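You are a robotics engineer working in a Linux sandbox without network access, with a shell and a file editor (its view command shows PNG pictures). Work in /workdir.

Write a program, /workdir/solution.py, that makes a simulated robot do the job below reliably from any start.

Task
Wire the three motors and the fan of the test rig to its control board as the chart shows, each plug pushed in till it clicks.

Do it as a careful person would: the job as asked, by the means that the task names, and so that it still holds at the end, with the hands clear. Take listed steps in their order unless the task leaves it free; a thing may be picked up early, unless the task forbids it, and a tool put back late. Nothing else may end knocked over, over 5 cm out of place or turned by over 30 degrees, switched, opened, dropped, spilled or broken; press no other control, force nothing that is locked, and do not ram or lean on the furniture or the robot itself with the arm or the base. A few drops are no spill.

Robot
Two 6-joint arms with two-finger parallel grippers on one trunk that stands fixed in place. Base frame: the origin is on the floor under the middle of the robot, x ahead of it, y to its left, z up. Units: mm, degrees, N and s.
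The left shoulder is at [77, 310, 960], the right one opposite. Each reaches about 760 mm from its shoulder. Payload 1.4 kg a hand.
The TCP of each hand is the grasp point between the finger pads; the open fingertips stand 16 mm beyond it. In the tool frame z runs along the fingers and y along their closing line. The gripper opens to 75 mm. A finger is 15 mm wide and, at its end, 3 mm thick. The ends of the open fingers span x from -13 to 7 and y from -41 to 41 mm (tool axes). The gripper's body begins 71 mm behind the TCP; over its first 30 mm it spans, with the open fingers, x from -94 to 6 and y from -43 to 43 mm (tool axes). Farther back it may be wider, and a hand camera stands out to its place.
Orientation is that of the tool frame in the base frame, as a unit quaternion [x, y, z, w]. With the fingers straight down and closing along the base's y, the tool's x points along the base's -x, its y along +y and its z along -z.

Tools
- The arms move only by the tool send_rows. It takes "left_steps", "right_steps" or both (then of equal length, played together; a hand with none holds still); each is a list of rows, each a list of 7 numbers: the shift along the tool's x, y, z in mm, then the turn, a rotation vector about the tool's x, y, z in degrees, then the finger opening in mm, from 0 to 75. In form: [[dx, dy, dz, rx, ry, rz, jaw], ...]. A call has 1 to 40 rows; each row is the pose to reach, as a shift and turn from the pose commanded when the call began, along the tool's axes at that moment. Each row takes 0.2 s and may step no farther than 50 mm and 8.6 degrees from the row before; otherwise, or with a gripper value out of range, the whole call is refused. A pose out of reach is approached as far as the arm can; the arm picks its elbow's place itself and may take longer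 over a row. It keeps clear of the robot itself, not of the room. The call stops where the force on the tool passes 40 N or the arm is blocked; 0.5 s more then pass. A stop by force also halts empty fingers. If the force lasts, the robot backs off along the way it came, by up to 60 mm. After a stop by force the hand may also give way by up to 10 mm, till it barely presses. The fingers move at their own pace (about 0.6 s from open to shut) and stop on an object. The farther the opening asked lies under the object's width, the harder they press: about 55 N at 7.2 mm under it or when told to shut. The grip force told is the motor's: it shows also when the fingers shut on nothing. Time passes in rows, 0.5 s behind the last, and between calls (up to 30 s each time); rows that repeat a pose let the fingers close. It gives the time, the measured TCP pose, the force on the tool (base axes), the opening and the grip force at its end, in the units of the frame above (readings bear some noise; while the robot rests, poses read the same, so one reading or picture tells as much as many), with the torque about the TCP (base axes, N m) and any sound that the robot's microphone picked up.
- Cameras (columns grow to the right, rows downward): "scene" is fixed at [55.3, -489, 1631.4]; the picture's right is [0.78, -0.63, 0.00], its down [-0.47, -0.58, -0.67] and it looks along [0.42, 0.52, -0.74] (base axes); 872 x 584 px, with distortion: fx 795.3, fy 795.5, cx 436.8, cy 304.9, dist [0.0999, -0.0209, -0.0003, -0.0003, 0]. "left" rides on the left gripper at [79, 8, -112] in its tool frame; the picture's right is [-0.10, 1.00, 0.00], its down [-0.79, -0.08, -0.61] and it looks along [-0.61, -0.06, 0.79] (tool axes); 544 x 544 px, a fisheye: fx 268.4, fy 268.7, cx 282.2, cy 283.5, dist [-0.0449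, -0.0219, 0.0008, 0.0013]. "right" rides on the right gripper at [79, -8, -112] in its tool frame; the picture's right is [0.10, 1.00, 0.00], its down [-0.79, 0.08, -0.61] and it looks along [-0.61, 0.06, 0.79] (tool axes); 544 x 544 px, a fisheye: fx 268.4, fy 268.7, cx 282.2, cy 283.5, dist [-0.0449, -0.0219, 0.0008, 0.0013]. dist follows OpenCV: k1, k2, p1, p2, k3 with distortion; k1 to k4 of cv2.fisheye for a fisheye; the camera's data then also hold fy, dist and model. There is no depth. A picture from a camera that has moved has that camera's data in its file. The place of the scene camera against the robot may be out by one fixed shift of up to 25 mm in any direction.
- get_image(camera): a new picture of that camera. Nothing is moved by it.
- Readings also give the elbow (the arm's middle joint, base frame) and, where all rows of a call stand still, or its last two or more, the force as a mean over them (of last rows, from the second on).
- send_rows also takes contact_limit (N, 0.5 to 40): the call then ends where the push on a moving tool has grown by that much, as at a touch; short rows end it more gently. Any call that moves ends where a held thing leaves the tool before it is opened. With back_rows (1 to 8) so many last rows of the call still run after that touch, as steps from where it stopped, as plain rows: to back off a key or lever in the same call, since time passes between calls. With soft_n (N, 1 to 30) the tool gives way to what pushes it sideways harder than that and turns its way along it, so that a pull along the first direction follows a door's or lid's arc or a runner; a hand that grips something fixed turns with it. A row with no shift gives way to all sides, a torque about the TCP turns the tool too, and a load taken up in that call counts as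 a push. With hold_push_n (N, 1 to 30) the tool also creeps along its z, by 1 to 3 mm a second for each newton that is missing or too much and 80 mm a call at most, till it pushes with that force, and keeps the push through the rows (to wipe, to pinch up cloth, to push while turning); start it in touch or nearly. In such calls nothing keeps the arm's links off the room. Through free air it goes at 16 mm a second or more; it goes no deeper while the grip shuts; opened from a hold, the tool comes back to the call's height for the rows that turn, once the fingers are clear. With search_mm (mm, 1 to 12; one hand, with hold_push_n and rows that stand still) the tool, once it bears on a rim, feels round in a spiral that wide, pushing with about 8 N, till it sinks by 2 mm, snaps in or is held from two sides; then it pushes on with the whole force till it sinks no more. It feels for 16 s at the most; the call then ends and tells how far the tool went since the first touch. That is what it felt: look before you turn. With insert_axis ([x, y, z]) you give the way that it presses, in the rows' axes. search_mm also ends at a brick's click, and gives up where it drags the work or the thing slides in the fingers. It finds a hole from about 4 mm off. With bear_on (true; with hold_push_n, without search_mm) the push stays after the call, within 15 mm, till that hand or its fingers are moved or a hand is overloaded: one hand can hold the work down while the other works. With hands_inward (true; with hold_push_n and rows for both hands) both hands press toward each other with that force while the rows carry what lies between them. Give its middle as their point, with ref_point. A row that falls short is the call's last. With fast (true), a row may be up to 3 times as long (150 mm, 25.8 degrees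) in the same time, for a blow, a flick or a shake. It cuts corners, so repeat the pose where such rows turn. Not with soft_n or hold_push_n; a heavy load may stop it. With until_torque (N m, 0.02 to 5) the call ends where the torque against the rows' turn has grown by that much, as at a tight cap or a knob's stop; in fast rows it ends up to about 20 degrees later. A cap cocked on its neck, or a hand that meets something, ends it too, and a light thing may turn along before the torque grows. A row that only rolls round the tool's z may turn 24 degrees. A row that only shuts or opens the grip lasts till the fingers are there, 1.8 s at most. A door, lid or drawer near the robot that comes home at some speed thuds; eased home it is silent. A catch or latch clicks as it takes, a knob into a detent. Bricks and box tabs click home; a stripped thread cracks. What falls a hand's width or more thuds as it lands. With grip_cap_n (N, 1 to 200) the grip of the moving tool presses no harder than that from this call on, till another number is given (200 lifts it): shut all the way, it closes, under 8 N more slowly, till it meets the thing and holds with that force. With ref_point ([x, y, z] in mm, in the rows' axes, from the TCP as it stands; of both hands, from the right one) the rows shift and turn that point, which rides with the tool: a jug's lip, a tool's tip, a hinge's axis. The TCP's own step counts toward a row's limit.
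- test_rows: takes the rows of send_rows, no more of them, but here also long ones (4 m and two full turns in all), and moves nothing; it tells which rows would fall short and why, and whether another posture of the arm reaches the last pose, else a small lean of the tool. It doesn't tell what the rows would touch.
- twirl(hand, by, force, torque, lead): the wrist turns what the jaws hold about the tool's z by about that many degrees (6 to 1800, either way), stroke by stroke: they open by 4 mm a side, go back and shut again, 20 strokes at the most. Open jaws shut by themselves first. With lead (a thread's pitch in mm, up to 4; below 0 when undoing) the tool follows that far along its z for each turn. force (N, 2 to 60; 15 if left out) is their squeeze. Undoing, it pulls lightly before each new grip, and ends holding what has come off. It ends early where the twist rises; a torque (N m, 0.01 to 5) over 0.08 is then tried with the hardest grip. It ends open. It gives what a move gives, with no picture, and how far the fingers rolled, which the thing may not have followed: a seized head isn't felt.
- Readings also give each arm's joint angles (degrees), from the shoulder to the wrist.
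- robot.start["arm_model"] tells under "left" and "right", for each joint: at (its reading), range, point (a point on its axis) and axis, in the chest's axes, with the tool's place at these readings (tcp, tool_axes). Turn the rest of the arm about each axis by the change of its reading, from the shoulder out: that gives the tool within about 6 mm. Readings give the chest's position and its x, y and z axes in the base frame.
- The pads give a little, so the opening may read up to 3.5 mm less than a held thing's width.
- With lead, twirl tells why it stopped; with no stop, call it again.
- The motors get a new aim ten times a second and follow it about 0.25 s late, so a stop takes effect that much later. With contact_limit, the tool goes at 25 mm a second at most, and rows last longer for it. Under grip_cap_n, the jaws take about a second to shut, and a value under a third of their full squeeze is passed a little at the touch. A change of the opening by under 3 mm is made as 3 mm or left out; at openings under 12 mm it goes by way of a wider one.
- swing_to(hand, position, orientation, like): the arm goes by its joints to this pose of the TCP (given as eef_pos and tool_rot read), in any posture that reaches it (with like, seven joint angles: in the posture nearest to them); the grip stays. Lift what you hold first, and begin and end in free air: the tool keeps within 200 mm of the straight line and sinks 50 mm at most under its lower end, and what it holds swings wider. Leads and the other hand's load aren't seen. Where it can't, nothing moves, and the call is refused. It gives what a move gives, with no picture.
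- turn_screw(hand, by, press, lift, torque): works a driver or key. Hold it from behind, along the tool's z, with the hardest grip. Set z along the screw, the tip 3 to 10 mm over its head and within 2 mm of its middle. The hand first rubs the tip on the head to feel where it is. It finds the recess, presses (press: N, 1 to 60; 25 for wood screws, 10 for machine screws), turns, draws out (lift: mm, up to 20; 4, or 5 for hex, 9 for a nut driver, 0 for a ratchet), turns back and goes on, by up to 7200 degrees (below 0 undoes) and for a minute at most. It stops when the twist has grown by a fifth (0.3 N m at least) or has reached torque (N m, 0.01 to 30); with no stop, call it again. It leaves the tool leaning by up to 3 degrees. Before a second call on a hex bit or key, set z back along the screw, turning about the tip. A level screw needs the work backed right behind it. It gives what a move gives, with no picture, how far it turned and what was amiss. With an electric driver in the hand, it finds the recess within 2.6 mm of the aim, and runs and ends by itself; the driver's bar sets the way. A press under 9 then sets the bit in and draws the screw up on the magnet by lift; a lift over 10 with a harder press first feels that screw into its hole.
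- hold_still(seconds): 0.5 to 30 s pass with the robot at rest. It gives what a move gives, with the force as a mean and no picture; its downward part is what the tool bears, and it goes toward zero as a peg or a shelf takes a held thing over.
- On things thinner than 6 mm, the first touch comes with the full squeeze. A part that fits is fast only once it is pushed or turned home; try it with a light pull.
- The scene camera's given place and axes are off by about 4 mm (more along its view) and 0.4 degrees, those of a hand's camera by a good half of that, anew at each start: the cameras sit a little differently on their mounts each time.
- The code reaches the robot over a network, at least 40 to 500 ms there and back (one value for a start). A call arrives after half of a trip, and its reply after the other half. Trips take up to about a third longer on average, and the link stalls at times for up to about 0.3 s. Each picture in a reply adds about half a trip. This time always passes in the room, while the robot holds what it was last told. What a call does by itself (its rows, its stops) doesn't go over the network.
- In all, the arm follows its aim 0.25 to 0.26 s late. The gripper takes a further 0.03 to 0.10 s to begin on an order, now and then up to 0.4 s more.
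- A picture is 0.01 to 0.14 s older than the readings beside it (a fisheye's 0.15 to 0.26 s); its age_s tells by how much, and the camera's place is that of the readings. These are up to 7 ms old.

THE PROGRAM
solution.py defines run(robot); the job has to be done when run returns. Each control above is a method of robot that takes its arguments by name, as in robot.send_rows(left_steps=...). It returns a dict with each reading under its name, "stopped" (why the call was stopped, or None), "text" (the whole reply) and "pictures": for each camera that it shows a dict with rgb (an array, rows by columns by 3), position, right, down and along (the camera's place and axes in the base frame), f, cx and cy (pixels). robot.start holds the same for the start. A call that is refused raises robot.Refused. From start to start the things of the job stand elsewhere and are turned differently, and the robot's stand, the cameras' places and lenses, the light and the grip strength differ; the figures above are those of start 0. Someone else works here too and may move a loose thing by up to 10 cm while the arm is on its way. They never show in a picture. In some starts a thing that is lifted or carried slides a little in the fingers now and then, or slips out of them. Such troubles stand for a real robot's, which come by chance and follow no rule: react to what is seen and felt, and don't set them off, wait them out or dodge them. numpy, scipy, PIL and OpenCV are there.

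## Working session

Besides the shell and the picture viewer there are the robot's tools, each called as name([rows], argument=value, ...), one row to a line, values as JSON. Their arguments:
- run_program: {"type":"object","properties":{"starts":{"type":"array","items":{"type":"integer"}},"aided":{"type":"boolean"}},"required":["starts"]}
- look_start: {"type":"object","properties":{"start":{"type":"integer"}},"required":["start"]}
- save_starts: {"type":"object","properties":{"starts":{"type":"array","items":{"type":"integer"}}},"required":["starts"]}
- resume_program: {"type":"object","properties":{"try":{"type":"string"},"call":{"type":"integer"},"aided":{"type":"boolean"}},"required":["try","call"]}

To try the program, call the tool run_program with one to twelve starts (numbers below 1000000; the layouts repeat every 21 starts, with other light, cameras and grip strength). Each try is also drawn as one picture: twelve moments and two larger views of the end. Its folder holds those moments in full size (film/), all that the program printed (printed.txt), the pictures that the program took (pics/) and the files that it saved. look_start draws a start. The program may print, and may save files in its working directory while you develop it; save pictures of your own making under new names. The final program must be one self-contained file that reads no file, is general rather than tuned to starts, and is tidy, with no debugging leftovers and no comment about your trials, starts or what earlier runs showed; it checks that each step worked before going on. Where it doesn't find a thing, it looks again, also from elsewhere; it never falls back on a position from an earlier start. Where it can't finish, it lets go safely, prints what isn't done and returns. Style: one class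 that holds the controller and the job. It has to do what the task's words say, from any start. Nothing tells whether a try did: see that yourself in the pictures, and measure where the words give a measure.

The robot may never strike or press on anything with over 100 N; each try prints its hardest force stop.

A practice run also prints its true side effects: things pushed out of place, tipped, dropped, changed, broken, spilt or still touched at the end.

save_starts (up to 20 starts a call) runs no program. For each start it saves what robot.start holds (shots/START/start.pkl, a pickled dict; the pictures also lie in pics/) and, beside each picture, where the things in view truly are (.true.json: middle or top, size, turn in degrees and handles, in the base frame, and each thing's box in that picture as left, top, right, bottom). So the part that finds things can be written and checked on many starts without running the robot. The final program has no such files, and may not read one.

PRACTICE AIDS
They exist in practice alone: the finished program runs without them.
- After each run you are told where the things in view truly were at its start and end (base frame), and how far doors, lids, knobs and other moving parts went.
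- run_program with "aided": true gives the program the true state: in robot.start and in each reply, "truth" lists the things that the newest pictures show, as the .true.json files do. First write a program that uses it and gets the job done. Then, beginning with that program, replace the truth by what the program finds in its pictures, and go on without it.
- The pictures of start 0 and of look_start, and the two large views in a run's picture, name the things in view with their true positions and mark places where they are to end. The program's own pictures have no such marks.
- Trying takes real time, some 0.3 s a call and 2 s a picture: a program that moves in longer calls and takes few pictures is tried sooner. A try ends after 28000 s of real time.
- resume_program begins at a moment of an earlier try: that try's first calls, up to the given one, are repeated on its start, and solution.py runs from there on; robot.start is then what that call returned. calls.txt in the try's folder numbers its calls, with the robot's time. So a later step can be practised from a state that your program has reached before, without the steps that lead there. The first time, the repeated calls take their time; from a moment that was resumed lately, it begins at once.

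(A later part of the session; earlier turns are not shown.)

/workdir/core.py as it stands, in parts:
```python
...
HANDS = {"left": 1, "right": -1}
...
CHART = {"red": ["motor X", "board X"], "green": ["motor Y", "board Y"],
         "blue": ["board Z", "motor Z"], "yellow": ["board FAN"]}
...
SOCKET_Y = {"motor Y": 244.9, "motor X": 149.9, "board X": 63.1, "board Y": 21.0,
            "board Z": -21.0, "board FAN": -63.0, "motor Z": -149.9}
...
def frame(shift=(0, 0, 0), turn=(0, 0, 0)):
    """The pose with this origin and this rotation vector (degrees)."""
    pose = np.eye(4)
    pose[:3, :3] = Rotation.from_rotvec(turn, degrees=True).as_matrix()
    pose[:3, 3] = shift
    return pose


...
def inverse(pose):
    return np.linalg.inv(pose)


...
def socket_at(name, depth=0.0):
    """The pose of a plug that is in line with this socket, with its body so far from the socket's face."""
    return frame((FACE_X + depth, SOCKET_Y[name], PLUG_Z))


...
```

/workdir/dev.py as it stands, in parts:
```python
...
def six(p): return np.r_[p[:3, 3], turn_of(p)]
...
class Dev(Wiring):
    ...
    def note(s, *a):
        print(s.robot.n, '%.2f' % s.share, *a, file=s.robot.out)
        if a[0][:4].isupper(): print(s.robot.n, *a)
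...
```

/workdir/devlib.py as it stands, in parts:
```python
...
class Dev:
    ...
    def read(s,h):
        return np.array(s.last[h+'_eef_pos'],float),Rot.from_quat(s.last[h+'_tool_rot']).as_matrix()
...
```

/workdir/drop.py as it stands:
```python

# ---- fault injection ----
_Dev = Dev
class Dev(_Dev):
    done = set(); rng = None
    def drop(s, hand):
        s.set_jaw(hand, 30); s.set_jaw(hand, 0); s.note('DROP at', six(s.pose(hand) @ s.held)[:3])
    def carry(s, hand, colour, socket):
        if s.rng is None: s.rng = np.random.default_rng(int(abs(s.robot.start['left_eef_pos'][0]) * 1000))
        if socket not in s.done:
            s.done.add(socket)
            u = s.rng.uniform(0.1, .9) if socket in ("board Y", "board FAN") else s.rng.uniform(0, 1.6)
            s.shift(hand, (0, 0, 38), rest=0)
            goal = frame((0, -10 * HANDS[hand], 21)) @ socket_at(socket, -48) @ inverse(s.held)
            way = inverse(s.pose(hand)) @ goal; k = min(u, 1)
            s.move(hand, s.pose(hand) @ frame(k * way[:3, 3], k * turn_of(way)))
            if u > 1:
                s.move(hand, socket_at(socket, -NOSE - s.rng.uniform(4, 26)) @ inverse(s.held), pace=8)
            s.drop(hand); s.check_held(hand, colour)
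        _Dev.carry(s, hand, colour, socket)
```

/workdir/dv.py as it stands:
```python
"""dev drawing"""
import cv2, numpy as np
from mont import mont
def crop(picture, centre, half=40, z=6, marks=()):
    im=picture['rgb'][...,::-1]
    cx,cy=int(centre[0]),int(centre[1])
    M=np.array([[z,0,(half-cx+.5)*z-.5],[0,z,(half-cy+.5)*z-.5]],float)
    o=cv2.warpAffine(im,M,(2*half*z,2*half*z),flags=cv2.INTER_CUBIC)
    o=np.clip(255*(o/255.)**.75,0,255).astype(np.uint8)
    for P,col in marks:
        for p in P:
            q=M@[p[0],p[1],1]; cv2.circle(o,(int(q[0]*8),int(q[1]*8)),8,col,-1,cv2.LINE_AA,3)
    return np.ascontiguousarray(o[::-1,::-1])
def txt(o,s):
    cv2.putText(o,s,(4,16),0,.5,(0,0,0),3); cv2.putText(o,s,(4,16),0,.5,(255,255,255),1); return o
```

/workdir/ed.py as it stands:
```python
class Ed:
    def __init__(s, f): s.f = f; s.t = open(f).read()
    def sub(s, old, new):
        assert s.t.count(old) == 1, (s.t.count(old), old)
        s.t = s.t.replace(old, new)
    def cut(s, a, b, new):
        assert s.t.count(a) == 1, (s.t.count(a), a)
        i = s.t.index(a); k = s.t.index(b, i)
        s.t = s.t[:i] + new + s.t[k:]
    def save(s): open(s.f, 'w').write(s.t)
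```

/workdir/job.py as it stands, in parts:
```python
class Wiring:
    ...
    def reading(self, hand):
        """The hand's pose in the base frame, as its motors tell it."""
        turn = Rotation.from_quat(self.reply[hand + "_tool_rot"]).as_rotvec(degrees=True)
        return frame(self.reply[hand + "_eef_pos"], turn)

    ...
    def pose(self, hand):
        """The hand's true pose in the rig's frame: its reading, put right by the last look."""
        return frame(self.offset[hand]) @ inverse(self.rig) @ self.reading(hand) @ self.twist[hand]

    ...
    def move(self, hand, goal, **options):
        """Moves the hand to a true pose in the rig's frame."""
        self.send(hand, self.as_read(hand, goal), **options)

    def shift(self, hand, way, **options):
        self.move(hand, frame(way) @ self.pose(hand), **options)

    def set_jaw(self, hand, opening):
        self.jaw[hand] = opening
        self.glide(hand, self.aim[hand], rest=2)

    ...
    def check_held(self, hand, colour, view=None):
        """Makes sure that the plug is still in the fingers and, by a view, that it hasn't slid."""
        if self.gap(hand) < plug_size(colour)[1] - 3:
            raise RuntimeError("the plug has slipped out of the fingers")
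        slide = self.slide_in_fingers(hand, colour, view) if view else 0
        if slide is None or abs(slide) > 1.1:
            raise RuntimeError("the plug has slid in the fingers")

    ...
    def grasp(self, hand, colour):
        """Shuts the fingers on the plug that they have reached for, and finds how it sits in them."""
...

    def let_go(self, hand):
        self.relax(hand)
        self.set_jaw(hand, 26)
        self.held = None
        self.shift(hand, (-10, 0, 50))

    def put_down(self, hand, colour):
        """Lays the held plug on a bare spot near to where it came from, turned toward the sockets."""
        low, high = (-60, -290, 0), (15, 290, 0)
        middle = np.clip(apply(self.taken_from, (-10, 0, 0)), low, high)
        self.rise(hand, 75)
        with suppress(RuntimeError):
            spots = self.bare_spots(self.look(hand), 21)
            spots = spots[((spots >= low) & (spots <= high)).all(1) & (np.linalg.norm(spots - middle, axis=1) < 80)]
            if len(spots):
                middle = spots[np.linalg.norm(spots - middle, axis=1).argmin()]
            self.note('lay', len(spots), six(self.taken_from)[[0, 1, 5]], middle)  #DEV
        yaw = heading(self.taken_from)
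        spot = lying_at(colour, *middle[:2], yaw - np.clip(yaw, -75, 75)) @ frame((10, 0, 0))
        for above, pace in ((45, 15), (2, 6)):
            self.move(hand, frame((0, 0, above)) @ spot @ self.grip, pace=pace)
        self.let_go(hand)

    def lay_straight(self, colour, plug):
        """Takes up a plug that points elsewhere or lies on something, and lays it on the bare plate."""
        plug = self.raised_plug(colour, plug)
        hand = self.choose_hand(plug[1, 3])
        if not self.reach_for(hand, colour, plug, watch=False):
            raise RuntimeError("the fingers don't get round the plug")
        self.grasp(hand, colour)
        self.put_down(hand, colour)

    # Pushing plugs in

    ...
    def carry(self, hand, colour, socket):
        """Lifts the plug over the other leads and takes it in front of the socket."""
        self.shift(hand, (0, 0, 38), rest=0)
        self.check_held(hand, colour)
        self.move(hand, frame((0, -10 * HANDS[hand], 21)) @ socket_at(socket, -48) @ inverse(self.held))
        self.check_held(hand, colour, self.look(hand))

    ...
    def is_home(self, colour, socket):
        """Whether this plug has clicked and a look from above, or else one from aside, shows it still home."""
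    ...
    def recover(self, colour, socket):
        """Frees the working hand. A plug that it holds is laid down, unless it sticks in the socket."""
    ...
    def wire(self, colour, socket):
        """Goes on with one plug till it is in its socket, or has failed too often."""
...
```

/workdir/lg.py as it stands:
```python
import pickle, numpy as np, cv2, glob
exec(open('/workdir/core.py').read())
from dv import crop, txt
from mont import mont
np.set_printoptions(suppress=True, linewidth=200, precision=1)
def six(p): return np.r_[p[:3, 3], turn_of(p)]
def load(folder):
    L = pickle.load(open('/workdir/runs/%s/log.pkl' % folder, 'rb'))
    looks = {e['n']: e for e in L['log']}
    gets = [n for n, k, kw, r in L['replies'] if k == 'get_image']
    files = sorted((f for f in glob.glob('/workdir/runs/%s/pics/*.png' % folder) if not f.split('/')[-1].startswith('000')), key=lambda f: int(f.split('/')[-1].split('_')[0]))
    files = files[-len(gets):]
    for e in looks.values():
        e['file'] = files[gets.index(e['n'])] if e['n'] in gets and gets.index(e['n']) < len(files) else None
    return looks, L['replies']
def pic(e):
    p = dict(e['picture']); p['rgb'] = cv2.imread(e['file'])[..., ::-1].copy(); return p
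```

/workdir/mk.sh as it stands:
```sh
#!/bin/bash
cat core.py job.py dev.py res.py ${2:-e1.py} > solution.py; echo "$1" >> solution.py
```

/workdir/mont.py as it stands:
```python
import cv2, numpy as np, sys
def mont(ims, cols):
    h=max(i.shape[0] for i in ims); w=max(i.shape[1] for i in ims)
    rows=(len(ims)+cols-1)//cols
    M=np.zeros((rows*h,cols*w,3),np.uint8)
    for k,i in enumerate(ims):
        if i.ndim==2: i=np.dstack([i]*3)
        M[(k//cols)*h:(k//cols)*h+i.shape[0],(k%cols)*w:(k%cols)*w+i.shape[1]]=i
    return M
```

run_program(starts=[45,50,52,53,54,55])

```text
start 45: the program ran to its end; ended at 695 s after 473 calls; force stops 0; side effects: none; picture: runs/038_start45/film.png
truly, at the start (base frame, mm): green lead middle [301.0, 95.0, 757.0]; green plug middle [398.0, 145.0, 760.0], turned -90.0 degrees; green plug middle [398.0, 45.0, 760.0], turned -90.0 degrees; red lead middle [301.0, -60.0, 757.0]; red plug middle [397.0, -10.0, 760.0], turned -90.0 degrees; red plug middle [397.0, -110.0, 760.0], turned -90.0 degrees; blue lead middle [301.0, -215.0, 757.0]; blue plug middle [397.0, -165.0, 760.0], turned -90.0 degrees; blue plug middle [397.0, -265.0, 760.0], turned -90.0 degrees; fan lead middle [339.0, -400.0, 756.0]; yellow plug middle [398.0, -340.0, 761.0], turned -90.0 degrees; test rig middle [384.0, -140.0, 782.0], turned -90.0 degrees; wiring chart middle [650.0, -176.0, 873.0], turned -89.0 degrees
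truly, at the end (base frame, mm): green lead middle [376.0, -8.0, 768.0]; green plug middle [457.0, 104.0, 776.0], turned -86.0 degrees; green plug middle [457.0, -118.0, 776.0], turned -93.0 degrees; red lead middle [361.0, -33.0, 764.0]; red plug middle [457.0, 10.0, 776.0], turned -92.0 degrees; red plug middle [457.0, -77.0, 776.0], turned -89.0 degrees; blue lead middle [362.0, -226.0, 764.0]; blue plug middle [456.0, -162.0, 776.0], turned -88.0 degrees; blue plug middle [457.0, -290.0, 776.0], turned -91.0 degrees; fan lead middle [371.0, -312.0, 760.0]; yellow plug middle [458.0, -203.0, 776.0], turned -89.0 degrees; test rig middle [385.0, -140.0, 782.0], turned -90.0 degrees; wiring chart middle [650.0, -176.0, 873.0], turned -89.0 degrees
30 WEDGE motor X [ 0.  -4.  -1.5] False
motor X: injected
33 PULL 2 [ 5.9  0.3 -0.1] [-2.1, -1.9, 2.4]
37 PULL 1 [ 5.5  0.3 -0.1] [-1.8, -1.0, 3.3]
41 PULL 0 [ 4.9  0.3 -0.1] [-0.9, -1.3, 0.3]
161 WEDGE motor Y [ 0.  -4.   1.2] False
motor Y: injected
164 PULL 2 [3.3 0.1 0.3] [0.0, 0.3, 1.0]
168 PULL 1 [2.5 0.2 0.4] [0.2, 0.2, 0.4]
172 PULL 0 [1.7 0.2 0.4] [-0.7, 0.6, -0.4]
390 WEDGE board FAN [ 0.   4.  -1.6] False
board FAN: injected
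392 PULL 2 [ 4.4 -0.1 -0. ] [-1.7, -0.2, 2.6]
396 PULL 1 [-12.5  -3.1  -2.6] [-0.6, -0.2, -0.2]
399 PULL 0 [-29.8  -3.5  -4.5] [-0.4, -1.1, -1.2]
14b 18b 18b 12b 14b 14b 12b

start 50: the program ran to its end; ended at 669 s after 446 calls; force stops 0; side effects: none; picture: runs/038_start50/film.png
truly, at the start (base frame, mm): green lead middle [379.0, 286.0, 757.0]; green plug middle [476.0, 336.0, 760.0], turned -90.0 degrees; green plug middle [476.0, 236.0, 760.0], turned -90.0 degrees; red lead middle [380.0, 131.0, 757.0]; red plug middle [477.0, 181.0, 760.0], turned -90.0 degrees; red plug middle [477.0, 81.0, 760.0], turned -90.0 degrees; blue lead middle [382.0, -24.0, 757.0]; blue plug middle [478.0, 26.0, 760.0], turned -90.0 degrees; blue plug middle [479.0, -74.0, 760.0], turned -90.0 degrees; fan lead middle [421.0, -209.0, 756.0]; yellow plug middle [479.0, -149.0, 761.0], turned -90.0 degrees
truly, at the end (base frame, mm): green lead middle [452.0, 184.0, 769.0]; green plug middle [531.0, 296.0, 776.0], turned -86.0 degrees; green plug middle [535.0, 74.0, 776.0], turned -91.0 degrees; red lead middle [438.0, 159.0, 763.0]; red plug middle [533.0, 202.0, 776.0], turned -91.0 degrees; red plug middle [534.0, 115.0, 776.0], turned -89.0 degrees; blue lead middle [442.0, -34.0, 764.0]; blue plug middle [536.0, 31.0, 776.0], turned -89.0 degrees; blue plug middle [537.0, -97.0, 776.0], turned -90.0 degrees; fan lead middle [451.0, -122.0, 760.0]; yellow plug middle [537.0, -11.0, 776.0], turned -89.0 degrees; test rig middle [462.0, 51.0, 782.0], turned -89.0 degrees
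129 WEDGE motor Y [ 0.  -4.   1.2] False
motor Y: injected
132 PULL 2 [5.9 0.2 0.2] [-0.1, -1.4, 1.8]
136 PULL 1 [5.1 0.2 0.1] [-0.7, -0.5, -1.4]
140 PULL 0 [4.6 0.2 0.1] [-0.1, -0.8, 0.1]
206 WEDGE board Y [ 0.  -4.  -0.3] False
board Y: injected
209 PULL 2 [ 4.  -0.1 -0.3] [1.2, -0.4, -0.8]
212 PULL 1 [-13.3  -0.2  -2.3] [-1.1, 1.0, 0.4]
215 PULL 0 [-30.9   0.5  -3.9] [-0.8, 0.0, 0.2]
305 MISS [-1.4 -0.4 -4.7]
370 WEDGE motor Z [ 0.  -4.  -1.3] True
motor Z: injected
14b 14b 12b 12b 14b 12b

start 52: the program ran to its end; ended at 889 s after 515 calls; force stops 0; side effects: none; picture: runs/038_start52/film.png
truly, at the start (base frame, mm): green lead middle [336.0, 45.0, 757.0]; green plug middle [435.0, 92.0, 760.0], turned -92.0 degrees; green plug middle [431.0, -8.0, 760.0], turned -92.0 degrees; red lead middle [331.0, -110.0, 757.0]; red plug middle [430.0, -63.0, 760.0], turned -92.0 degrees; red plug middle [427.0, -163.0, 760.0], turned -92.0 degrees; blue lead middle [327.0, -264.0, 757.0]; blue plug middle [425.0, -218.0, 760.0], turned -92.0 degrees; blue plug middle [422.0, -318.0, 760.0], turned -92.0 degrees; fan lead middle [360.0, -450.0, 756.0]; yellow plug middle [420.0, -393.0, 761.0], turned -92.0 degrees; test rig middle [413.0, -192.0, 782.0], turned -92.0 degrees; wiring chart middle [690.0, -230.0, 873.0], turned -90.0 degrees
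truly, at the end (base frame, mm): green lead middle [408.0, -60.0, 768.0]; green plug middle [492.0, 50.0, 776.0], turned -88.0 degrees; green plug middle [486.0, -173.0, 776.0], turned -95.0 degrees; red lead middle [392.0, -86.0, 764.0]; red plug middle [490.0, -44.0, 776.0], turned -93.0 degrees; red plug middle [487.0, -132.0, 776.0], turned -90.0 degrees; blue lead middle [389.0, -276.0, 764.0]; blue plug middle [485.0, -215.0, 776.0], turned -91.0 degrees; blue plug middle [481.0, -344.0, 776.0], turned -93.0 degrees; fan lead middle [394.0, -363.0, 760.0]; yellow plug middle [484.0, -257.0, 776.0], turned -91.0 degrees; test rig middle [413.0, -192.0, 782.0], turned -92.0 degrees; wiring chart middle [690.0, -230.0, 873.0], turned -90.0 degrees
30 WEDGE motor X [ 0.  -4.  -1.8] False
motor X: injected
33 PULL 2 [ 4.4  0.4 -0.4] [0.4, -0.1, -1.5]
38 PULL 1 [ 3.4  0.2 -0.4] [-1.7, 0.3, 0.9]
42 PULL 0 [ 2.3  0.1 -0.4] [-1.6, -0.7, 2.6]
108 WEDGE board X [ 0.   4.  -0.4] False
board X: injected
110 PULL 2 [ 4.3  0.1 -0.5] [-2.1, 0.5, 0.5]
114 PULL 1 [ 3.6 -0.  -0.3] [-2.4, -0.1, 1.9]
118 PULL 0 [ 3.  -0.2 -0.4] [-2.3, -0.1, 2.9]
188 WEDGE motor Y [ 0. -4.  1.] False
motor Y: injected
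191 PULL 2 [4.  0.2 0.1] [-0.2, -0.6, 1.2]
195 PULL 1 [3.5 0.2 0.1] [-0.2, 0.1, 0.1]
199 PULL 0 [2.9 0.2 0.1] [-3.0, 1.1, 3.0]
326 WEDGE board Z [ 0.  -4.  -1.5] False
board Z: injected
329 PULL 2 [ 4.   0.2 -0.3] [-1.2, 0.0, 1.6]
333 PULL 1 [-9.8  1.5 -0.7] [-0.3, -0.1, 0.0]
336 PULL 0 [-26.3   1.   -1. ] [-0.3, -0.6, 0.6]
14b 18b 20b 16b 16b 14b 18b

start 53: the program ran to its end; ended at 620 s after 430 calls; force stops 0; side effects: none; picture: runs/038_start53/film.png
truly, at the start (base frame, mm): green lead middle [339.0, 239.0, 757.0]; green plug middle [435.0, 291.0, 760.0], turned -89.0 degrees; green plug middle [437.0, 191.0, 760.0], turned -89.0 degrees; red lead middle [342.0, 84.0, 757.0]; red plug middle [438.0, 136.0, 760.0], turned -89.0 degrees; red plug middle [440.0, 36.0, 760.0], turned -89.0 degrees; blue lead middle [345.0, -70.0, 757.0]; blue plug middle [440.0, -19.0, 760.0], turned -89.0 degrees; blue plug middle [442.0, -119.0, 760.0], turned -89.0 degrees; fan lead middle [386.0, -255.0, 756.0]; yellow plug middle [444.0, -194.0, 761.0], turned -89.0 degrees; test rig middle [427.0, 6.0, 782.0], turned -89.0 degrees; wiring chart middle [693.0, 1.0, 873.0], turned -89.0 degrees
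truly, at the end (base frame, mm): green lead middle [416.0, 138.0, 768.0]; green plug middle [495.0, 251.0, 776.0], turned -85.0 degrees; green plug middle [499.0, 29.0, 776.0], turned -92.0 degrees; red lead middle [401.0, 111.0, 763.0]; red plug middle [498.0, 157.0, 776.0], turned -89.0 degrees; red plug middle [498.0, 69.0, 776.0], turned -87.0 degrees; blue lead middle [407.0, -80.0, 764.0]; blue plug middle [500.0, -14.0, 776.0], turned -88.0 degrees; blue plug middle [503.0, -143.0, 776.0], turned -90.0 degrees; fan lead middle [416.0, -167.0, 760.0]; yellow plug middle [501.0, -56.0, 776.0], turned -88.0 degrees; test rig middle [427.0, 6.0, 782.0], turned -89.0 degrees
129 WEDGE motor Y [ 0.  -4.  -1.4] True
motor Y: injected
164 WEDGE board Y [ 0.   4.  -0.3] False
board Y: injected
167 PULL 2 [ 4.6  0.1 -0.1] [0.7, -0.3, -0.1]
171 PULL 1 [4.  0.  0.5] [0.8, -1.1, 1.9]
175 PULL 0 [3.4 0.  0.5] [-1.5, 1.3, -0.5]
344 WEDGE board FAN [ 0.  -4.  -0.2] False
board FAN: injected
347 PULL 2 [ 3.7  0.1 -0.7] [0.8, 0.2, -0.8]
351 PULL 1 [ 0.4  0.  -0.9] [0.0, 1.3, 2.6]
354 PULL 0 [-19.2   2.4  -2.7] [-0.3, 0.2, 0.6]
12b 14b 16b 16b 12b 14b

start 54: the program ran to its end; ended at 715 s after 556 calls; force stops 0; side effects: none; picture: runs/038_start54/film.png
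truly, at the start (base frame, mm): green lead middle [320.0, 97.0, 757.0]; green plug middle [416.0, 148.0, 760.0], turned -89.0 degrees; green plug middle [417.0, 48.0, 760.0], turned -89.0 degrees; red lead middle [322.0, -59.0, 757.0]; red plug middle [418.0, -7.0, 760.0], turned -89.0 degrees; red plug middle [419.0, -107.0, 760.0], turned -89.0 degrees; blue lead middle [324.0, -213.0, 757.0]; blue plug middle [420.0, -162.0, 760.0], turned -89.0 degrees; blue plug middle [421.0, -262.0, 760.0], turned -89.0 degrees; fan lead middle [365.0, -397.0, 756.0]; yellow plug middle [423.0, -337.0, 761.0], turned -89.0 degrees; test rig middle [407.0, -137.0, 782.0], turned -89.0 degrees; wiring chart middle [699.0, -176.0, 873.0], turned -91.0 degrees
truly, at the end (base frame, mm): green lead middle [299.0, -87.0, 769.0]; green plug middle [353.0, 40.0, 776.0], turned -74.0 degrees; green plug middle [403.0, -177.0, 776.0], turned -80.0 degrees; red lead middle [298.0, -113.0, 765.0]; red plug middle [374.0, -52.0, 776.0], turned -74.0 degrees; red plug middle [394.0, -136.0, 776.0], turned -77.0 degrees; blue lead middle [335.0, -302.0, 764.0]; blue plug middle [413.0, -218.0, 776.0], turned -77.0 degrees; blue plug middle [441.0, -344.0, 776.0], turned -79.0 degrees; fan lead middle [362.0, -385.0, 760.0]; yellow plug middle [422.0, -259.0, 776.0], turned -76.0 degrees; test rig middle [337.0, -214.0, 782.0], turned -77.0 degrees; wiring chart middle [699.0, -176.0, 873.0], turned -91.0 degrees
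135 WEDGE motor Y [ 0.  4. -1.] False
motor Y: injected
138 PULL 2 [2.8 0.1 0. ] [-0.1, -0.6, -1.3]
141 PULL 1 [-14.8   1.6  -4.2] [0.1, -0.5, 0.5]
226 WEDGE board Y [ 0.  -4.  -0.8] False
board Y: injected
229 PULL 2 [ 3.8 -0.  -0.3] [-1.5, 0.2, 1.5]
233 PULL 1 [ 3.   0.1 -0.4] [-0.7, -0.2, 0.0]
237 PULL 0 [-13.9  -4.5  -7.1] [0.2, 0.7, 0.2]
260 LOST rig
board Y: the rig isn't in sight
263 PULL 2 [-33.9 111.2   9.4] [6.3, 6.0, -11.6]
396 WEDGE motor Z [ 0.  -4.   1.5] False
motor Z: injected
399 PULL 2 [ 3.3 -0.4  0. ] [-1.8, -0.2, 1.5]
404 PULL 1 [ 2.5 -0.3  0.1] [-0.8, -0.8, -0.1]
408 PULL 0 [ 1.8 -0.1  0. ] [1.3, 0.4, -3.6]
476 WEDGE board FAN [ 0.  -4.  -1.7] False
board FAN: injected
479 PULL 2 [ 2.3 -0.1 -0.2] [0.4, -0.2, 1.7]
482 PULL 1 [-16.8  -0.5  -2.4] [-0.2, 0.4, -1.0]
16b 12b 12b 14b 12b 18b 12b

start 55: the program ran to its end; ended at 985 s after 560 calls; force stops 0; side effects: none; picture: runs/038_start55/film.png
truly, at the start (base frame, mm): green lead middle [331.0, 338.0, 757.0]; green plug middle [427.0, 388.0, 760.0], turned -90.0 degrees; green plug middle [428.0, 288.0, 760.0], turned -90.0 degrees; red lead middle [332.0, 182.0, 757.0]; red plug middle [428.0, 233.0, 760.0], turned -90.0 degrees; red plug middle [429.0, 133.0, 760.0], turned -90.0 degrees; blue lead middle [334.0, 28.0, 757.0]; blue plug middle [430.0, 78.0, 760.0], turned -90.0 degrees; blue plug middle [431.0, -22.0, 760.0], turned -90.0 degrees; fan lead middle [374.0, -157.0, 756.0]; yellow plug middle [431.0, -97.0, 761.0], turned -90.0 degrees; test rig middle [417.0, 103.0, 782.0], turned -90.0 degrees; wiring chart middle [690.0, 80.0, 873.0], turned -91.0 degrees
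truly, at the end (base frame, mm): green lead middle [407.0, 236.0, 768.0]; green plug middle [487.0, 348.0, 776.0], turned -86.0 degrees; green plug middle [489.0, 126.0, 776.0], turned -93.0 degrees; red lead middle [393.0, 211.0, 762.0]; red plug middle [488.0, 254.0, 776.0], turned -91.0 degrees; red plug middle [489.0, 167.0, 776.0], turned -89.0 degrees; blue lead middle [396.0, 18.0, 764.0]; blue plug middle [490.0, 83.0, 776.0], turned -88.0 degrees; blue plug middle [491.0, -46.0, 776.0], turned -91.0 degrees; fan lead middle [404.0, -69.0, 759.0]; yellow plug middle [490.0, 41.0, 775.0], turned -89.0 degrees; test rig middle [417.0, 103.0, 782.0], turned -90.0 degrees
79 WEDGE board X [ 0.   4.  -0.1] False
board X: injected
82 PULL 2 [ 2.4  0.4 -0.2] [0.2, -0.9, 1.2]
86 PULL 1 [-0.5  0.4 -0.2] [-0.7, 0.0, -0.2]
90 PULL 0 [-20.1  -1.8  -4.6] [-0.5, 0.3, 0.1]
174 WEDGE motor Y [ 0.  -4.  -0.7] False
motor Y: injected
177 PULL 2 [ 3.4  0.5 -0.4] [-0.9, 0.2, 0.1]
181 PULL 1 [-15.3  -1.   -4.3] [-0.6, 0.0, 0.1]
319 WEDGE board Z [ 0.  -4.   1.7] False
board Z: injected
322 PULL 2 [ 4.   0.2 -0.4] [-2.3, 1.1, 1.6]
326 PULL 1 [ 3.3  0.2 -0.5] [-1.5, -0.1, -1.4]
330 PULL 0 [ 2.7  0.1 -0.5] [-0.3, 0.7, -0.1]
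402 WEDGE motor Z [ 0.  -4.   1.6] False
motor Z: injected
405 PULL 2 [ 3.5 -0.1  0.2] [-0.3, -1.1, 0.7]
409 PULL 1 [ 2.7 -0.2  0.4] [-0.4, 0.7, 0.9]
414 PULL 0 [ 2.1 -0.2  0.4] [0.1, 0.7, 0.6]
485 WEDGE board FAN [ 0.  -4.  -0.9] False
board FAN: injected
488 PULL 2 [ 4.6  0.  -0.6] [-0.8, -0.5, 0.9]
492 PULL 1 [ 3.9 -0.  -0.6] [-0.8, -0.8, -0.5]
496 PULL 0 [ 3.3 -0.  -0.4] [-0.2, 0.4, 0.5]
14b 14b 12b 16b 20b 16b 16b
```

```bash
cd /workdir; grep -E "^(19[0-9]|2[0-8][0-9]) " runs/038_start54/trace.txt | grep -v "held" | cut -c1-140; python - <<'E'
from lg import *
looks, replies = load('038_start54')
for n,k,kw,r in replies:
    if 236<=n<=272:
        if k=='send_rows':
            h='left' if 'left_steps' in kw else 'right'
            print(n,h,len(kw[h+'_steps']),r[h+'_eef_pos'],r[h+'_contact_force'],r[h+'_finger_gap'],r.get('stopped'),r.get('heard'))
ims=[cv2.resize(txt(pic(looks[n])['rgb'][...,::-1].copy(),str(n)),(440,440)) for n in sorted(looks) if 236<=n<=272][:12]
cv2.imwrite('view/a.png', mont(ims,4))
E
```

```text
198 0.80 socket motor Y 1.0 -3.2 0.95
202 0.97 socket board Y 0.0 -2.0 0.0
202 0.97 blob green 425 [ 36.9 170.2   7. ] 0.61
204 0.89 down 60 0.84 plug [ 36.7 170.8   8.8] err [ 2.9 -7.7 -4.2 -0.8 -0.3 -1.3]
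206 0.81 down 28 0.93 plug [ 36.6 170.8   8.2] err [ 3.2  0.6  2.1 -0.2 -0.4  0.2]
208 0.78 down 12 0.92 plug [ 36.7 170.6   8.3] err [ 0.8  0.   1.5  0.3 -0.5  0.2]
210 0.77 down 0 0.95 plug [ 37.2 171.1   8.9] err [ 1.5  0.8  1.7  0.2 -0.4 -0.6]
212 0.79 shut 15.9 55.6 [-1.4  0.  -1.7  0.   0.   0. ]
217 0.89 near 26 [-0.7 -0.   2.1] [0.4 0.1 0.1] [-2.1, -0.2, 0.7]
219 0.91 near 16 [0.7 2.1 1.5] [ 0.4 -0.6  0.2] [-0.7, -0.4, -0.3]
221 0.93 near 8 [0.2 0.4 0.2] [ 0.2 -0.6 -0. ] [-1.2, 0.0, -0.9]
223 0.94 near 3 [-0.7  0.1 -0.5] [ 0.3 -0.7 -0. ] [-0.3, -0.4, -0.7]
226 0.94 WEDGE board Y [ 0.  -4.  -0.8] False
226 0.94 trouble board Y injected
229 0.93 PULL 2 [ 3.8 -0.  -0.3] [-1.5, 0.2, 1.5]
231 0.93 pulled [6.1, 1.9, -7.5]
233 0.95 PULL 1 [ 3.   0.1 -0.4] [-0.7, -0.2, 0.0]
235 0.95 pulled [0.0, 0.5, -0.8]
237 0.89 PULL 0 [-13.9  -4.5  -7.1] [0.2, 0.7, 0.2]
239 0.95 lay 775 [ 37.2 171.1   8.9] [ 15 146   0]
247 0.95 socket board Y 0.0 -2.0 0.0
247 0.95 blob green 549 [ 31.1 138.7  -8.3] 0.88
249 0.89 down 60 0.91 plug [ 31.5 138.5  -5.7] err [ 3.5 -7.2  1.3 -1.1 -0.4 -1.9]
251 0.85 down 28 0.92 plug [ 31.6 138.5  -4.8] err [ 2.2  0.2  2.1 -0.2 -0.6 -1.4]
253 0.82 down 12 0.86 plug [ 32.  138.4  -5.3] err [-2.1  2.8 -0.   0.4  0.2  0.9]
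255 0.81 down 0 0.78 plug [ 32.3 137.9  -6.3] err [-2.   1.  -0.1  0.   0.3  1.4]
257 0.85 shut 16.2 56.2 [ 1.2  0.  -0.6  0.   0.   0. ]
260 0.52 LOST rig
260 0.52 trouble board Y the rig isn't in sight
263 0.91 PULL 2 [-33.9 111.2   9.4] [6.3, 6.0, -11.6]
265 0.92 lay 4776 [ 32.3 137.9  -6.3] [ 12 119   0]
273 0.97 socket board Y 0.0 -2.0 0.0
273 0.97 blob green 481 [ 44.6 110.7  -9.6] 0.77
275 0.87 down 60 0.9 plug [ 44.5 110.1 -10.5] err [ 6.5 -6.1  0.6 -1.4 -0.5  1. ]
277 0.84 down 28 0.79 plug [ 44.5 109.6 -10.4] err [-0.3 -1.   1.  -0.4  0.3 -0.1]
279 0.78 down 12 0.88 plug [ 45.2 109.2 -11.8] err [-0.1  0.8  1.  -0.   0.1  1.2]
281 0.75 down 0 0.96 plug [ 46.3 109.  -12.1] err [-0.6  0.1  0.5  0.   0.   0.8]
283 0.73 shut 15.9 56.0 [ 1.2  0.  -0.2  0.   0.   0. ]
288 0.89 near 26 [-0.2  0.5  2. ] [0.5 0.2 0.2] [-0.6, 0.4, 0.6]
236 right 1 [444.2, -110.0, 792.6] [0.2, 0.7, 0.2] 15.9 None None
238 right 2 [443.0, -110.7, 836.4] [0.9, 1.3, -0.7] 15.9 None None
240 right 10 [408.3, 18.3, 829.1] [-2.0, -1.0, 0.1] 15.9 None None
241 right 9 [408.6, 19.6, 788.0] [-0.2, -0.8, 1.0] 15.9 None None
242 right 1 [408.9, 19.1, 788.3] [-0.6, -1.1, 0.5] 15.9 None None
243 right 3 [409.3, 18.8, 788.8] [-0.8, -0.3, 0.7] 25.9 None None
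244 right 3 [398.2, 19.2, 834.3] [-0.3, -0.1, 0.3] 25.9 None None
245 right 1 [398.4, 19.3, 854.3] [0.3, 0.3, -0.4] 25.9 None None
246 right 7 [403.8, -106.4, 914.4] [0.4, 1.0, -0.1] 75.1 None None
248 right 6 [413.1, 9.8, 843.8] [-0.3, 0.1, -0.3] 26.2 None None
250 right 6 [412.1, 18.1, 812.6] [-0.2, 0.7, -0.5] 26.2 None None
252 right 4 [409.6, 19.0, 794.7] [-1.2, 0.0, 0.6] 26.2 None None
254 right 3 [410.7, 16.7, 782.5] [0.3, 0.7, -0.3] 26.2 None None
256 right 3 [410.9, 18.3, 783.2] [-1.4, 0.2, -0.1] 16.2 None None
258 right 2 [410.5, 18.5, 804.3] [3.2, 2.3, -6.7] 16.2 None None
259 right 5 [390.3, -58.1, 809.8] [1.3, 10.1, -10.5] 16.5 None None
261 right 4 [385.8, -51.0, 811.7] [3.5, 4.6, -9.3] 16.5 None None
262 right 1 [384.1, -48.5, 813.4] [6.3, 6.0, -11.6] 16.5 None None
264 right 1 [366.3, -56.6, 817.6] [2.4, 5.1, -15.9] 16.5 None None
266 right 4 [329.8, -70.1, 818.8] [1.6, 5.6, -17.2] 16.5 None None
267 right 8 [342.4, -73.7, 802.5] [-8.3, 1.1, 1.8] 16.5 None None
268 right 2 [338.1, -73.3, 811.9] [-3.5, 4.4, -7.5] 16.5 None None
269 right 1 [333.9, -72.2, 816.0] [-1.6, 5.1, -12.8] 16.5 None None
270 right 3 [370.4, -70.5, 850.8] [0.4, 0.1, -0.3] 26.5 None None
271 right 3 [363.0, -71.6, 904.3] [-0.1, -0.1, -0.5] 26.5 None None
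272 right 6 [353.9, -166.7, 915.3] [0.1, -0.4, -0.4] 75.1 None None
```

View /workdir/view/a.png

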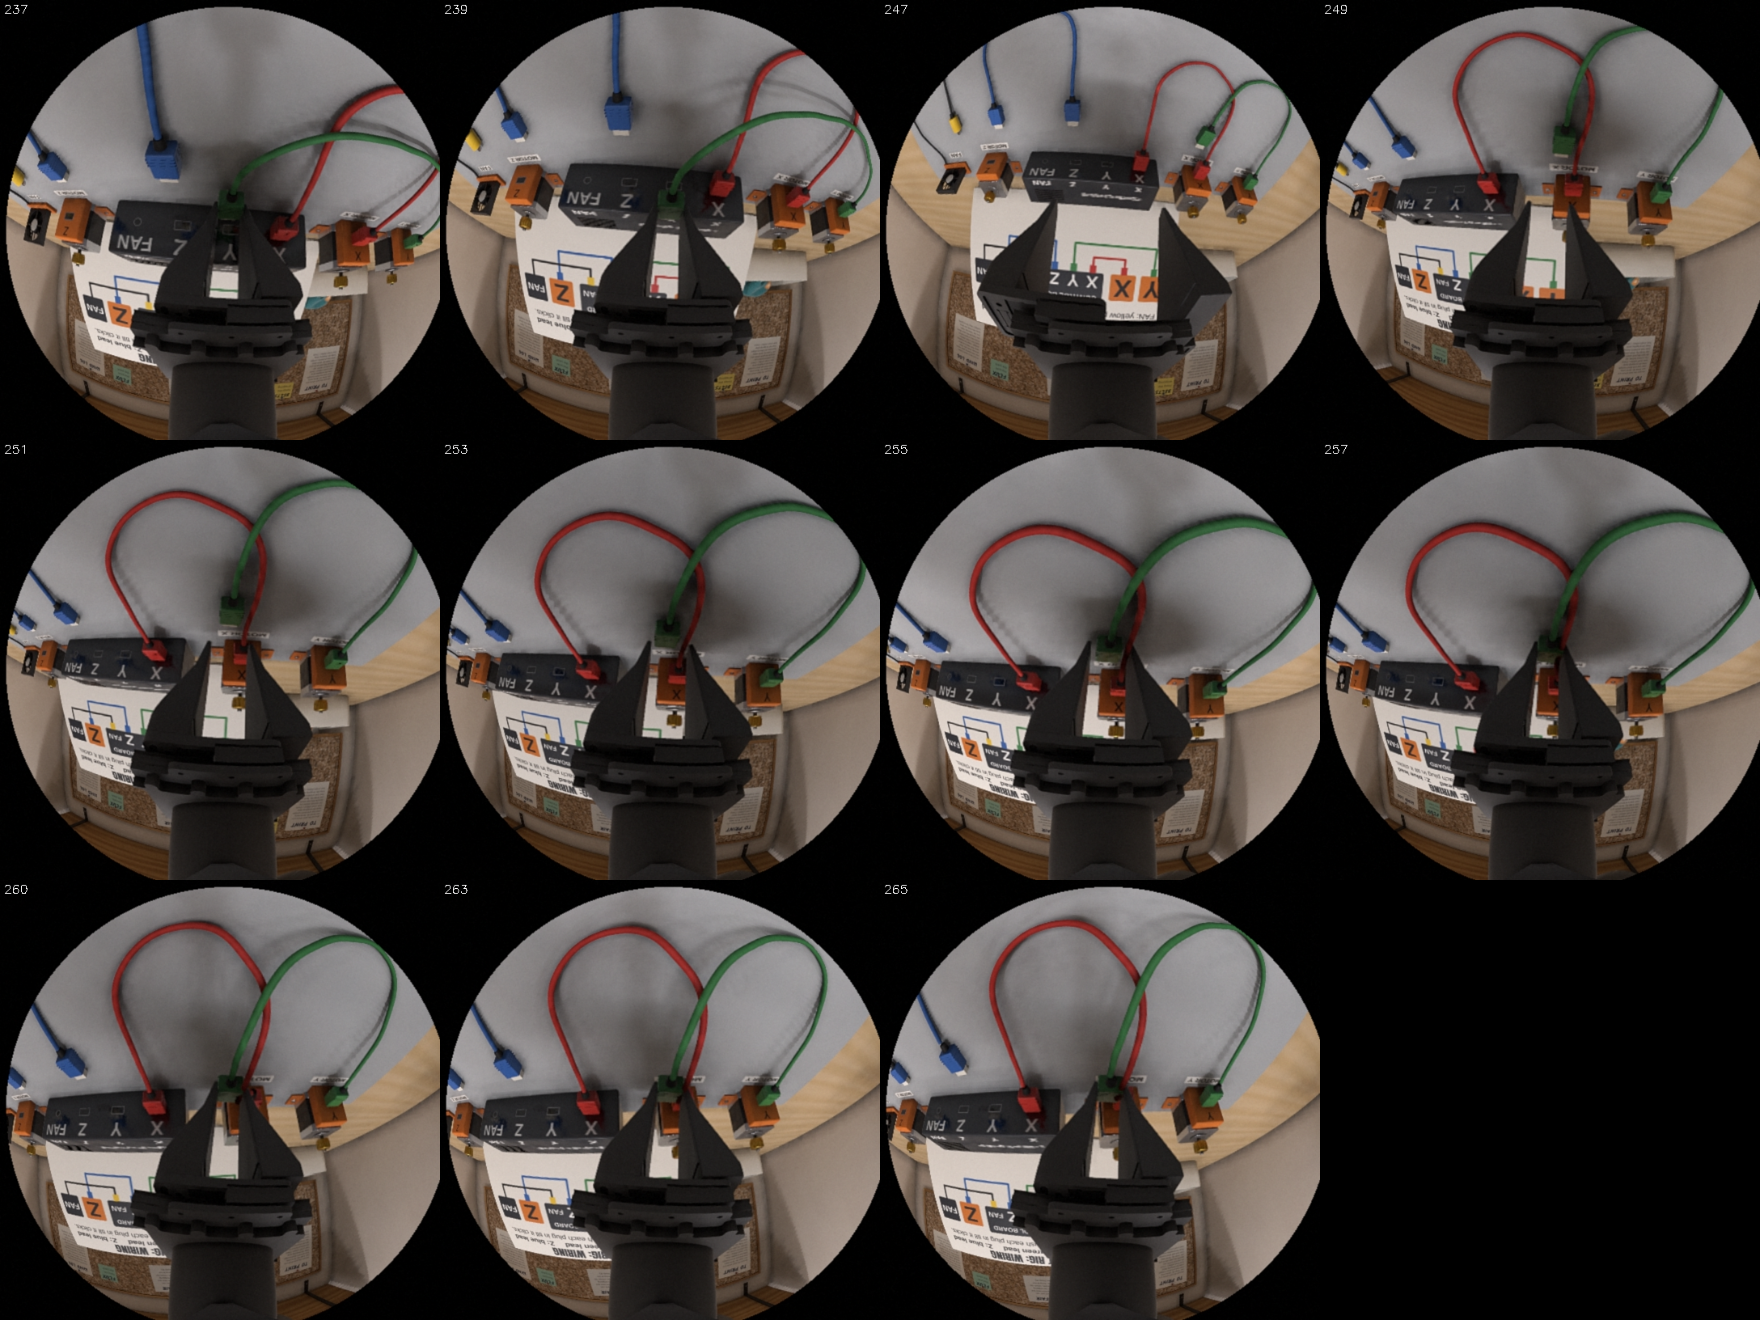

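```bash
cd /workdir; python - <<'E'
import pickle, glob, numpy as np
np.set_printoptions(suppress=True, precision=1, linewidth=200)
rows=[]; B=[]
for f in sorted(glob.glob('runs/02[5-9]*/log.pkl')+glob.glob('runs/03[0178]*/log.pkl')):
    name=f.split('/')[1]
    R={n:(k,kw,r) for n,k,kw,r in pickle.load(open(f,'rb'))['replies']}
    lines=open(f.replace('log.pkl','trace.txt')).read().split('\n')
    first=True
    for i,l in enumerate(lines):
        t=l.replace('[',' ').replace(']',' ').split()
        if len(t)>2 and t[2]=='shut':
            n=int(t[0])
            if n+2 not in R or R[n+1][0]!='send_rows': continue
            k,kw,r=R[n+1]; h='left' if 'left_steps' in kw else 'right'
            if len(kw[h+'_steps'])>3: continue
            want=np.linalg.norm(kw[h+'_steps'][-1][:3]); before=R[n-1][2].get(h+'_eef_pos')
            if want<30 or before is None: continue
            r2=R[n+2][2]
            rows.append((np.linalg.norm(r[h+'_contact_force']), want-(r[h+'_eef_pos'][2]-before[2]), np.linalg.norm(r2.get(h+'_contact_force',[0])), r[h+'_contact_force'][2], name, n))
        if len(t)>3 and t[2]=='down' and t[3]=='0' and 160<float(t[7])<200 and first and name[:3] not in('028','029','030'):
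            B.append([float(x) for x in t[6:9]]); first=False
a=np.array([r[:4] for r in rows]); print(len(a)); print(np.percentile(a,[1,50,90,99],axis=0))
for r in sorted(rows)[-10:]: print(np.array(r[:4]), r[4:])
print(); 
for r in sorted(rows,key=lambda r:r[2])[-8:]: print(np.array(r[:4]), r[4:])
B=np.array(B); print(len(B), np.percentile(B,[0,10,50,90,100],axis=0))
E
```

```text
476
[[ 0.3  2.1  0.  -2.1]
 [ 1.2  4.4  1.  -0.8]
 [ 1.9  6.4  1.7  0. ]
 [ 2.9 12.1  2.6  0.6]]
[ 2.5  5.9  1.6 -1.5] ('028_start32', 195)
[ 2.6  4.7  0.8 -1.3] ('029_start31', 35)
[ 2.7  6.8  1.5 -1.7] ('025_start19', 19)
[ 2.8  4.1  0.9 -2.5] ('025_start0', 240)
[ 2.9  3.7  1.  -2.8] ('031_start48', 201)
[ 2.9 14.5  1.3 -2.3] ('029_start31', 169)
[ 3.   5.1  1.1 -1.1] ('038_start55', 305)
[ 3.1  4.5  0.  -0.5] ('029_start29', 201)
[ 7.8 16.9 14.6 -6.7] ('038_start54', 257)
[ 12.6  32.1  20.  -11. ] ('031_start45', 535)

[ 1.6  3.7  2.4 -1.3] ('029_start30', 234)
[1.2 4.7 2.5 0.5] ('031_start44', 244)
[ 0.7  2.5  2.6 -0.6] ('038_start52', 457)
[ 1.7  4.8  2.6 -1.5] ('038_start52', 16)
[ 1.1  4.6  2.7 -1. ] ('031_start49', 167)
[ 1.9  4.6  2.9 -0.5] ('031_start41', 157)
[ 7.8 16.9 14.6 -6.7] ('038_start54', 257)
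[ 12.6  32.1  20.  -11. ] ('031_start45', 535)
38 [[ 20.9 169.4   2.7]
 [ 21.2 172.9   4.2]
 [ 22.1 184.4   9.7]
 [ 34.8 184.8  12.3]
 [ 38.7 185.6  13.3]]
```

```bash
cd /workdir; python - <<'E'
from ed import Ed
e=Ed('job.py')
e.sub('''    def let_go(self, hand):''','''    def check_free(self, hand):
        """Makes sure that no wired lead holds the fingers back. If one does, they open and sweep the plug off it."""
        lag = (self.aim[hand] - self.reading(hand))[:3, 3]
        if np.linalg.norm(self.reply[hand + "_contact_force"]) > 5 and np.linalg.norm(lag) > 10:
            beside = min((self.taken_from[1, 3] - SOCKET_Y[name] for name in self.plugged), key=abs, default=1)
            self.note('CAUGHT', lag, self.reply[hand + "_contact_force"], round(beside))  #DEV
            self.shift(hand, (0, 0, (self.taken_from @ self.grip - self.pose(hand))[2, 3]), pace=8)
            self.set_jaw(hand, 26)
            self.shift(hand, (0, np.copysign(25, beside), 0), pace=5)
            self.note('SWEPT', six(self.pose(hand))[:3], self.reply[hand + "_contact_force"])  #DEV
            self.let_go(hand)
            raise RuntimeError("the fingers have caught another lead")

    def lift(self, hand, colour):
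        self.shift(hand, (0, 0, 38), rest=0)
        self.check_held(hand, colour)
        self.check_free(hand)

    def let_go(self, hand):''')
e.sub('''        self.shift(hand, (0, 0, 38), rest=0)
        self.check_held(hand, colour)
        self.move(hand, frame((0, -10 * HANDS[hand], 21)) @ socket_at(socket, -48) @ inverse(self.held))
''','''        self.lift(hand, colour)
        self.move(hand, frame((0, -10 * HANDS[hand], 21)) @ socket_at(socket, -48) @ inverse(self.held))
        self.check_free(hand)
''')
e.sub('''        self.grasp(hand, colour)
        self.put_down(hand, colour)
''','''        self.grasp(hand, colour)
        self.lift(hand, colour)
        self.put_down(hand, colour)
''')
e.sub('''            spots = spots[((spots >= low) & (spots <= high)).all(1) & (np.linalg.norm(spots - middle, axis=1) < 80)]
''','''            spots = spots[((spots >= low) & (spots <= high)).all(1) & (np.linalg.norm(spots - middle, axis=1) < 80)]
            for name in self.plugged:
                spots = spots[abs(spots[:, 1] - SOCKET_Y[name]) > 33]  # clear of the lead that hangs from it
''')
e.save()
E
cat > e2.py <<'E'
def EXPERIMENT(w, L):
    H, C, S = CASE; w.target = S; w.latched = set(w.plugged); w.taken_from = w.pose(H) @ w.held; w.taken_from[2, 3] = 6.2
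    try:
        w.carry(H, C, S); print('carried')
    except RuntimeError as e:
        print(e); w.recover(C, S)
    w.wire(C, S)
    print(w.plugged, [w.is_home(c, s) for c, ss in CHART.items() for s in ss if s in w.plugged])
E
./mk.sh "RESUME = ('038_start54', 257, 54); CASE = ('right', 'green', 'board Y')" e2.py
```

```text
(no output)
```

resume_program(try="038_start54", call=257)

```text
start 54: the program ran to its end; ended at 402 s after 59 calls; force stops 0; side effects: none; picture: runs/039_start54/film.png
truly, at the start (base frame, mm): green lead middle [320.0, 97.0, 757.0]; green plug middle [416.0, 148.0, 760.0], turned -89.0 degrees; green plug middle [417.0, 48.0, 760.0], turned -89.0 degrees; red lead middle [322.0, -59.0, 757.0]; red plug middle [418.0, -7.0, 760.0], turned -89.0 degrees; red plug middle [419.0, -107.0, 760.0], turned -89.0 degrees; blue lead middle [324.0, -213.0, 757.0]; blue plug middle [420.0, -162.0, 760.0], turned -89.0 degrees; blue plug middle [421.0, -262.0, 760.0], turned -89.0 degrees; fan lead middle [365.0, -397.0, 756.0]; yellow plug middle [423.0, -337.0, 761.0], turned -89.0 degrees; test rig middle [407.0, -137.0, 782.0], turned -89.0 degrees; wiring chart middle [699.0, -176.0, 873.0], turned -91.0 degrees
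truly, at the end (base frame, mm): green lead middle [397.0, -6.0, 768.0]; green plug middle [475.0, 108.0, 776.0], turned -86.0 degrees; green plug middle [479.0, -115.0, 776.0], turned -89.0 degrees; red lead middle [382.0, -33.0, 764.0]; red plug middle [477.0, 14.0, 776.0], turned -90.0 degrees; red plug middle [479.0, -73.0, 776.0], turned -89.0 degrees; blue lead middle [324.0, -213.0, 757.0]; blue plug middle [420.0, -162.0, 760.0], turned -89.0 degrees; blue plug middle [421.0, -262.0, 760.0], turned -89.0 degrees; fan lead middle [365.0, -397.0, 756.0]; yellow plug middle [423.0, -337.0, 761.0], turned -89.0 degrees; test rig middle [407.0, -137.0, 782.0], turned -89.0 degrees; wiring chart middle [699.0, -176.0, 873.0], turned -91.0 degrees
1 CAUGHT [ 0.1  0.2 16.8] [2.9, 2.7, -6.9] -9
4 SWEPT [ 13.  126.7  32.8] [1.3, 3.0, -0.8]
the fingers have caught another lead
['motor X', 'board X', 'motor Y', 'board Y'] [True, True, True, True]
```

```bash
cd /workdir; ./mk.sh "RESUME = ('031_start45', 535, 45); CASE = ('right', 'green', 'board Y')" e2.py
```

```text
(no output)
```

resume_program(try="031_start45", call=535)

```text
start 45: the program ran to its end; ended at 929 s after 87 calls; force stops 0; side effects: none; picture: runs/040_start45/film.png
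truly, at the start (base frame, mm): green lead middle [301.0, 95.0, 757.0]; green plug middle [398.0, 145.0, 760.0], turned -90.0 degrees; green plug middle [398.0, 45.0, 760.0], turned -90.0 degrees; red lead middle [301.0, -60.0, 757.0]; red plug middle [397.0, -10.0, 760.0], turned -90.0 degrees; red plug middle [397.0, -110.0, 760.0], turned -90.0 degrees; blue lead middle [301.0, -215.0, 757.0]; blue plug middle [397.0, -165.0, 760.0], turned -90.0 degrees; blue plug middle [397.0, -265.0, 760.0], turned -90.0 degrees; fan lead middle [339.0, -400.0, 756.0]; yellow plug middle [398.0, -340.0, 761.0], turned -90.0 degrees; test rig middle [384.0, -140.0, 782.0], turned -90.0 degrees; wiring chart middle [650.0, -176.0, 873.0], turned -89.0 degrees
truly, at the end (base frame, mm): green lead middle [287.0, 29.0, 765.0]; green plug middle [345.0, 154.0, 776.0], turned -77.0 degrees; green plug middle [385.0, -66.0, 776.0], turned -81.0 degrees; red lead middle [282.0, -3.0, 763.0]; red plug middle [371.0, 23.0, 762.0], turned -115.0 degrees; red plug middle [378.0, -25.0, 776.0], turned -80.0 degrees; blue lead middle [311.0, -187.0, 764.0]; blue plug middle [392.0, -108.0, 776.0], turned -79.0 degrees; blue plug middle [415.0, -234.0, 776.0], turned -81.0 degrees; fan lead middle [334.0, -272.0, 760.0]; yellow plug middle [400.0, -149.0, 776.0], turned -79.0 degrees; test rig middle [317.0, -99.0, 782.0], turned -80.0 degrees; wiring chart middle [650.0, -176.0, 873.0], turned -89.0 degrees
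1 CAUGHT [ 2.9  0.7 32.1] [5.6, 3.3, -12.3] 0
4 SWEPT [ 40.6 129.6  44.8] [0.9, 0.7, 0.0]
the fingers have caught another lead
21 CAUGHT [ 9.2  8.4 22.1] [2.0, 3.0, -7.4] -1
24 SWEPT [ 40.2 131.8  34.8] [-0.1, 1.6, -2.3]
board Y: the fingers have caught another lead
['motor Z', 'board FAN', 'board Z', 'board X', 'motor X', 'motor Y', 'board Y'] [False, True, True, True, True, True, True]
```

```bash
cd /workdir; grep -vE " held | down | near " runs/040_start45/trace.txt | cut -c1-130 | head -40; python build.py
```

```text
1 0.00 CAUGHT [ 2.9  0.7 32.1] [5.6, 3.3, -12.3] 0
4 0.00 SWEPT [ 40.6 129.6  44.8] [0.9, 0.7, 0.0]
10 0.93 socket board Y 0.0 -1.9 0.0
10 0.93 blob green 244 [ 61.2 150.   -1.4] 0.6
20 0.83 shut 16.1 52.0 [0.2 0.  0.2 0.  0.  0. ]
21 0.83 CAUGHT [ 9.2  8.4 22.1] [2.0, 3.0, -7.4] -1
24 0.83 SWEPT [ 40.2 131.8  34.8] [-0.1, 1.6, -2.3]
27 0.83 trouble board Y the fingers have caught another lead
29 0.96 socket board Y 0.0 -2.0 0.0
29 0.96 blob green 510 [ 50.  142.   -5.5] 0.82
39 0.84 shut 16.1 52.5 [0.1 0.  0.5 0.  0.  0. ]
41 !! send_rows None pop
53 0.91 tip [ 2.7  0.  -0.2] [ 0.3 -0.2  0.6] [-9.1, -0.4, 0.4] False
54 0.91 push 12 1.5 [-9.4, -1.36, -1.7] False
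55 0.91 push 14 4.2 [-9.98, -1.19, -2.69] False
56 !! send_rows None snap
56 0.91 push 16 6.1 [-11.34, -1.38, -1.84] True
56 0.91 result right 22 16 True
59 0.91 tip [ 8.  -0.2 -0.1] [ 0.8 -1.2  0.2] [1.1, -0.1, -1.8] True
63 0.89 socket board Y 1.0 -2.4 0.93
67 0.88 socket motor X 0.0 -9.5 0.2
69 0.88 socket motor X 0.0 -10.6 0.21
73 0.93 socket board X 1.0 -2.9 0.89
77 0.90 socket motor Y 1.0 -3.7 0.94
81 0.94 socket board Y 1.0 -2.6 0.92
83 0.94 socket board Z 1.0 -2.6 0.85
85 0.85 socket motor Z 1.0 -2.6 1.0
87 0.90 socket board FAN 1.0 -1.7 1.0
unused def __init__
1057 lines
```

```bash
cd /workdir; cp solution.py final_candidate.py; cat core.py job.py dev.py drop.py > solution.py
```

```text
(no output)
```

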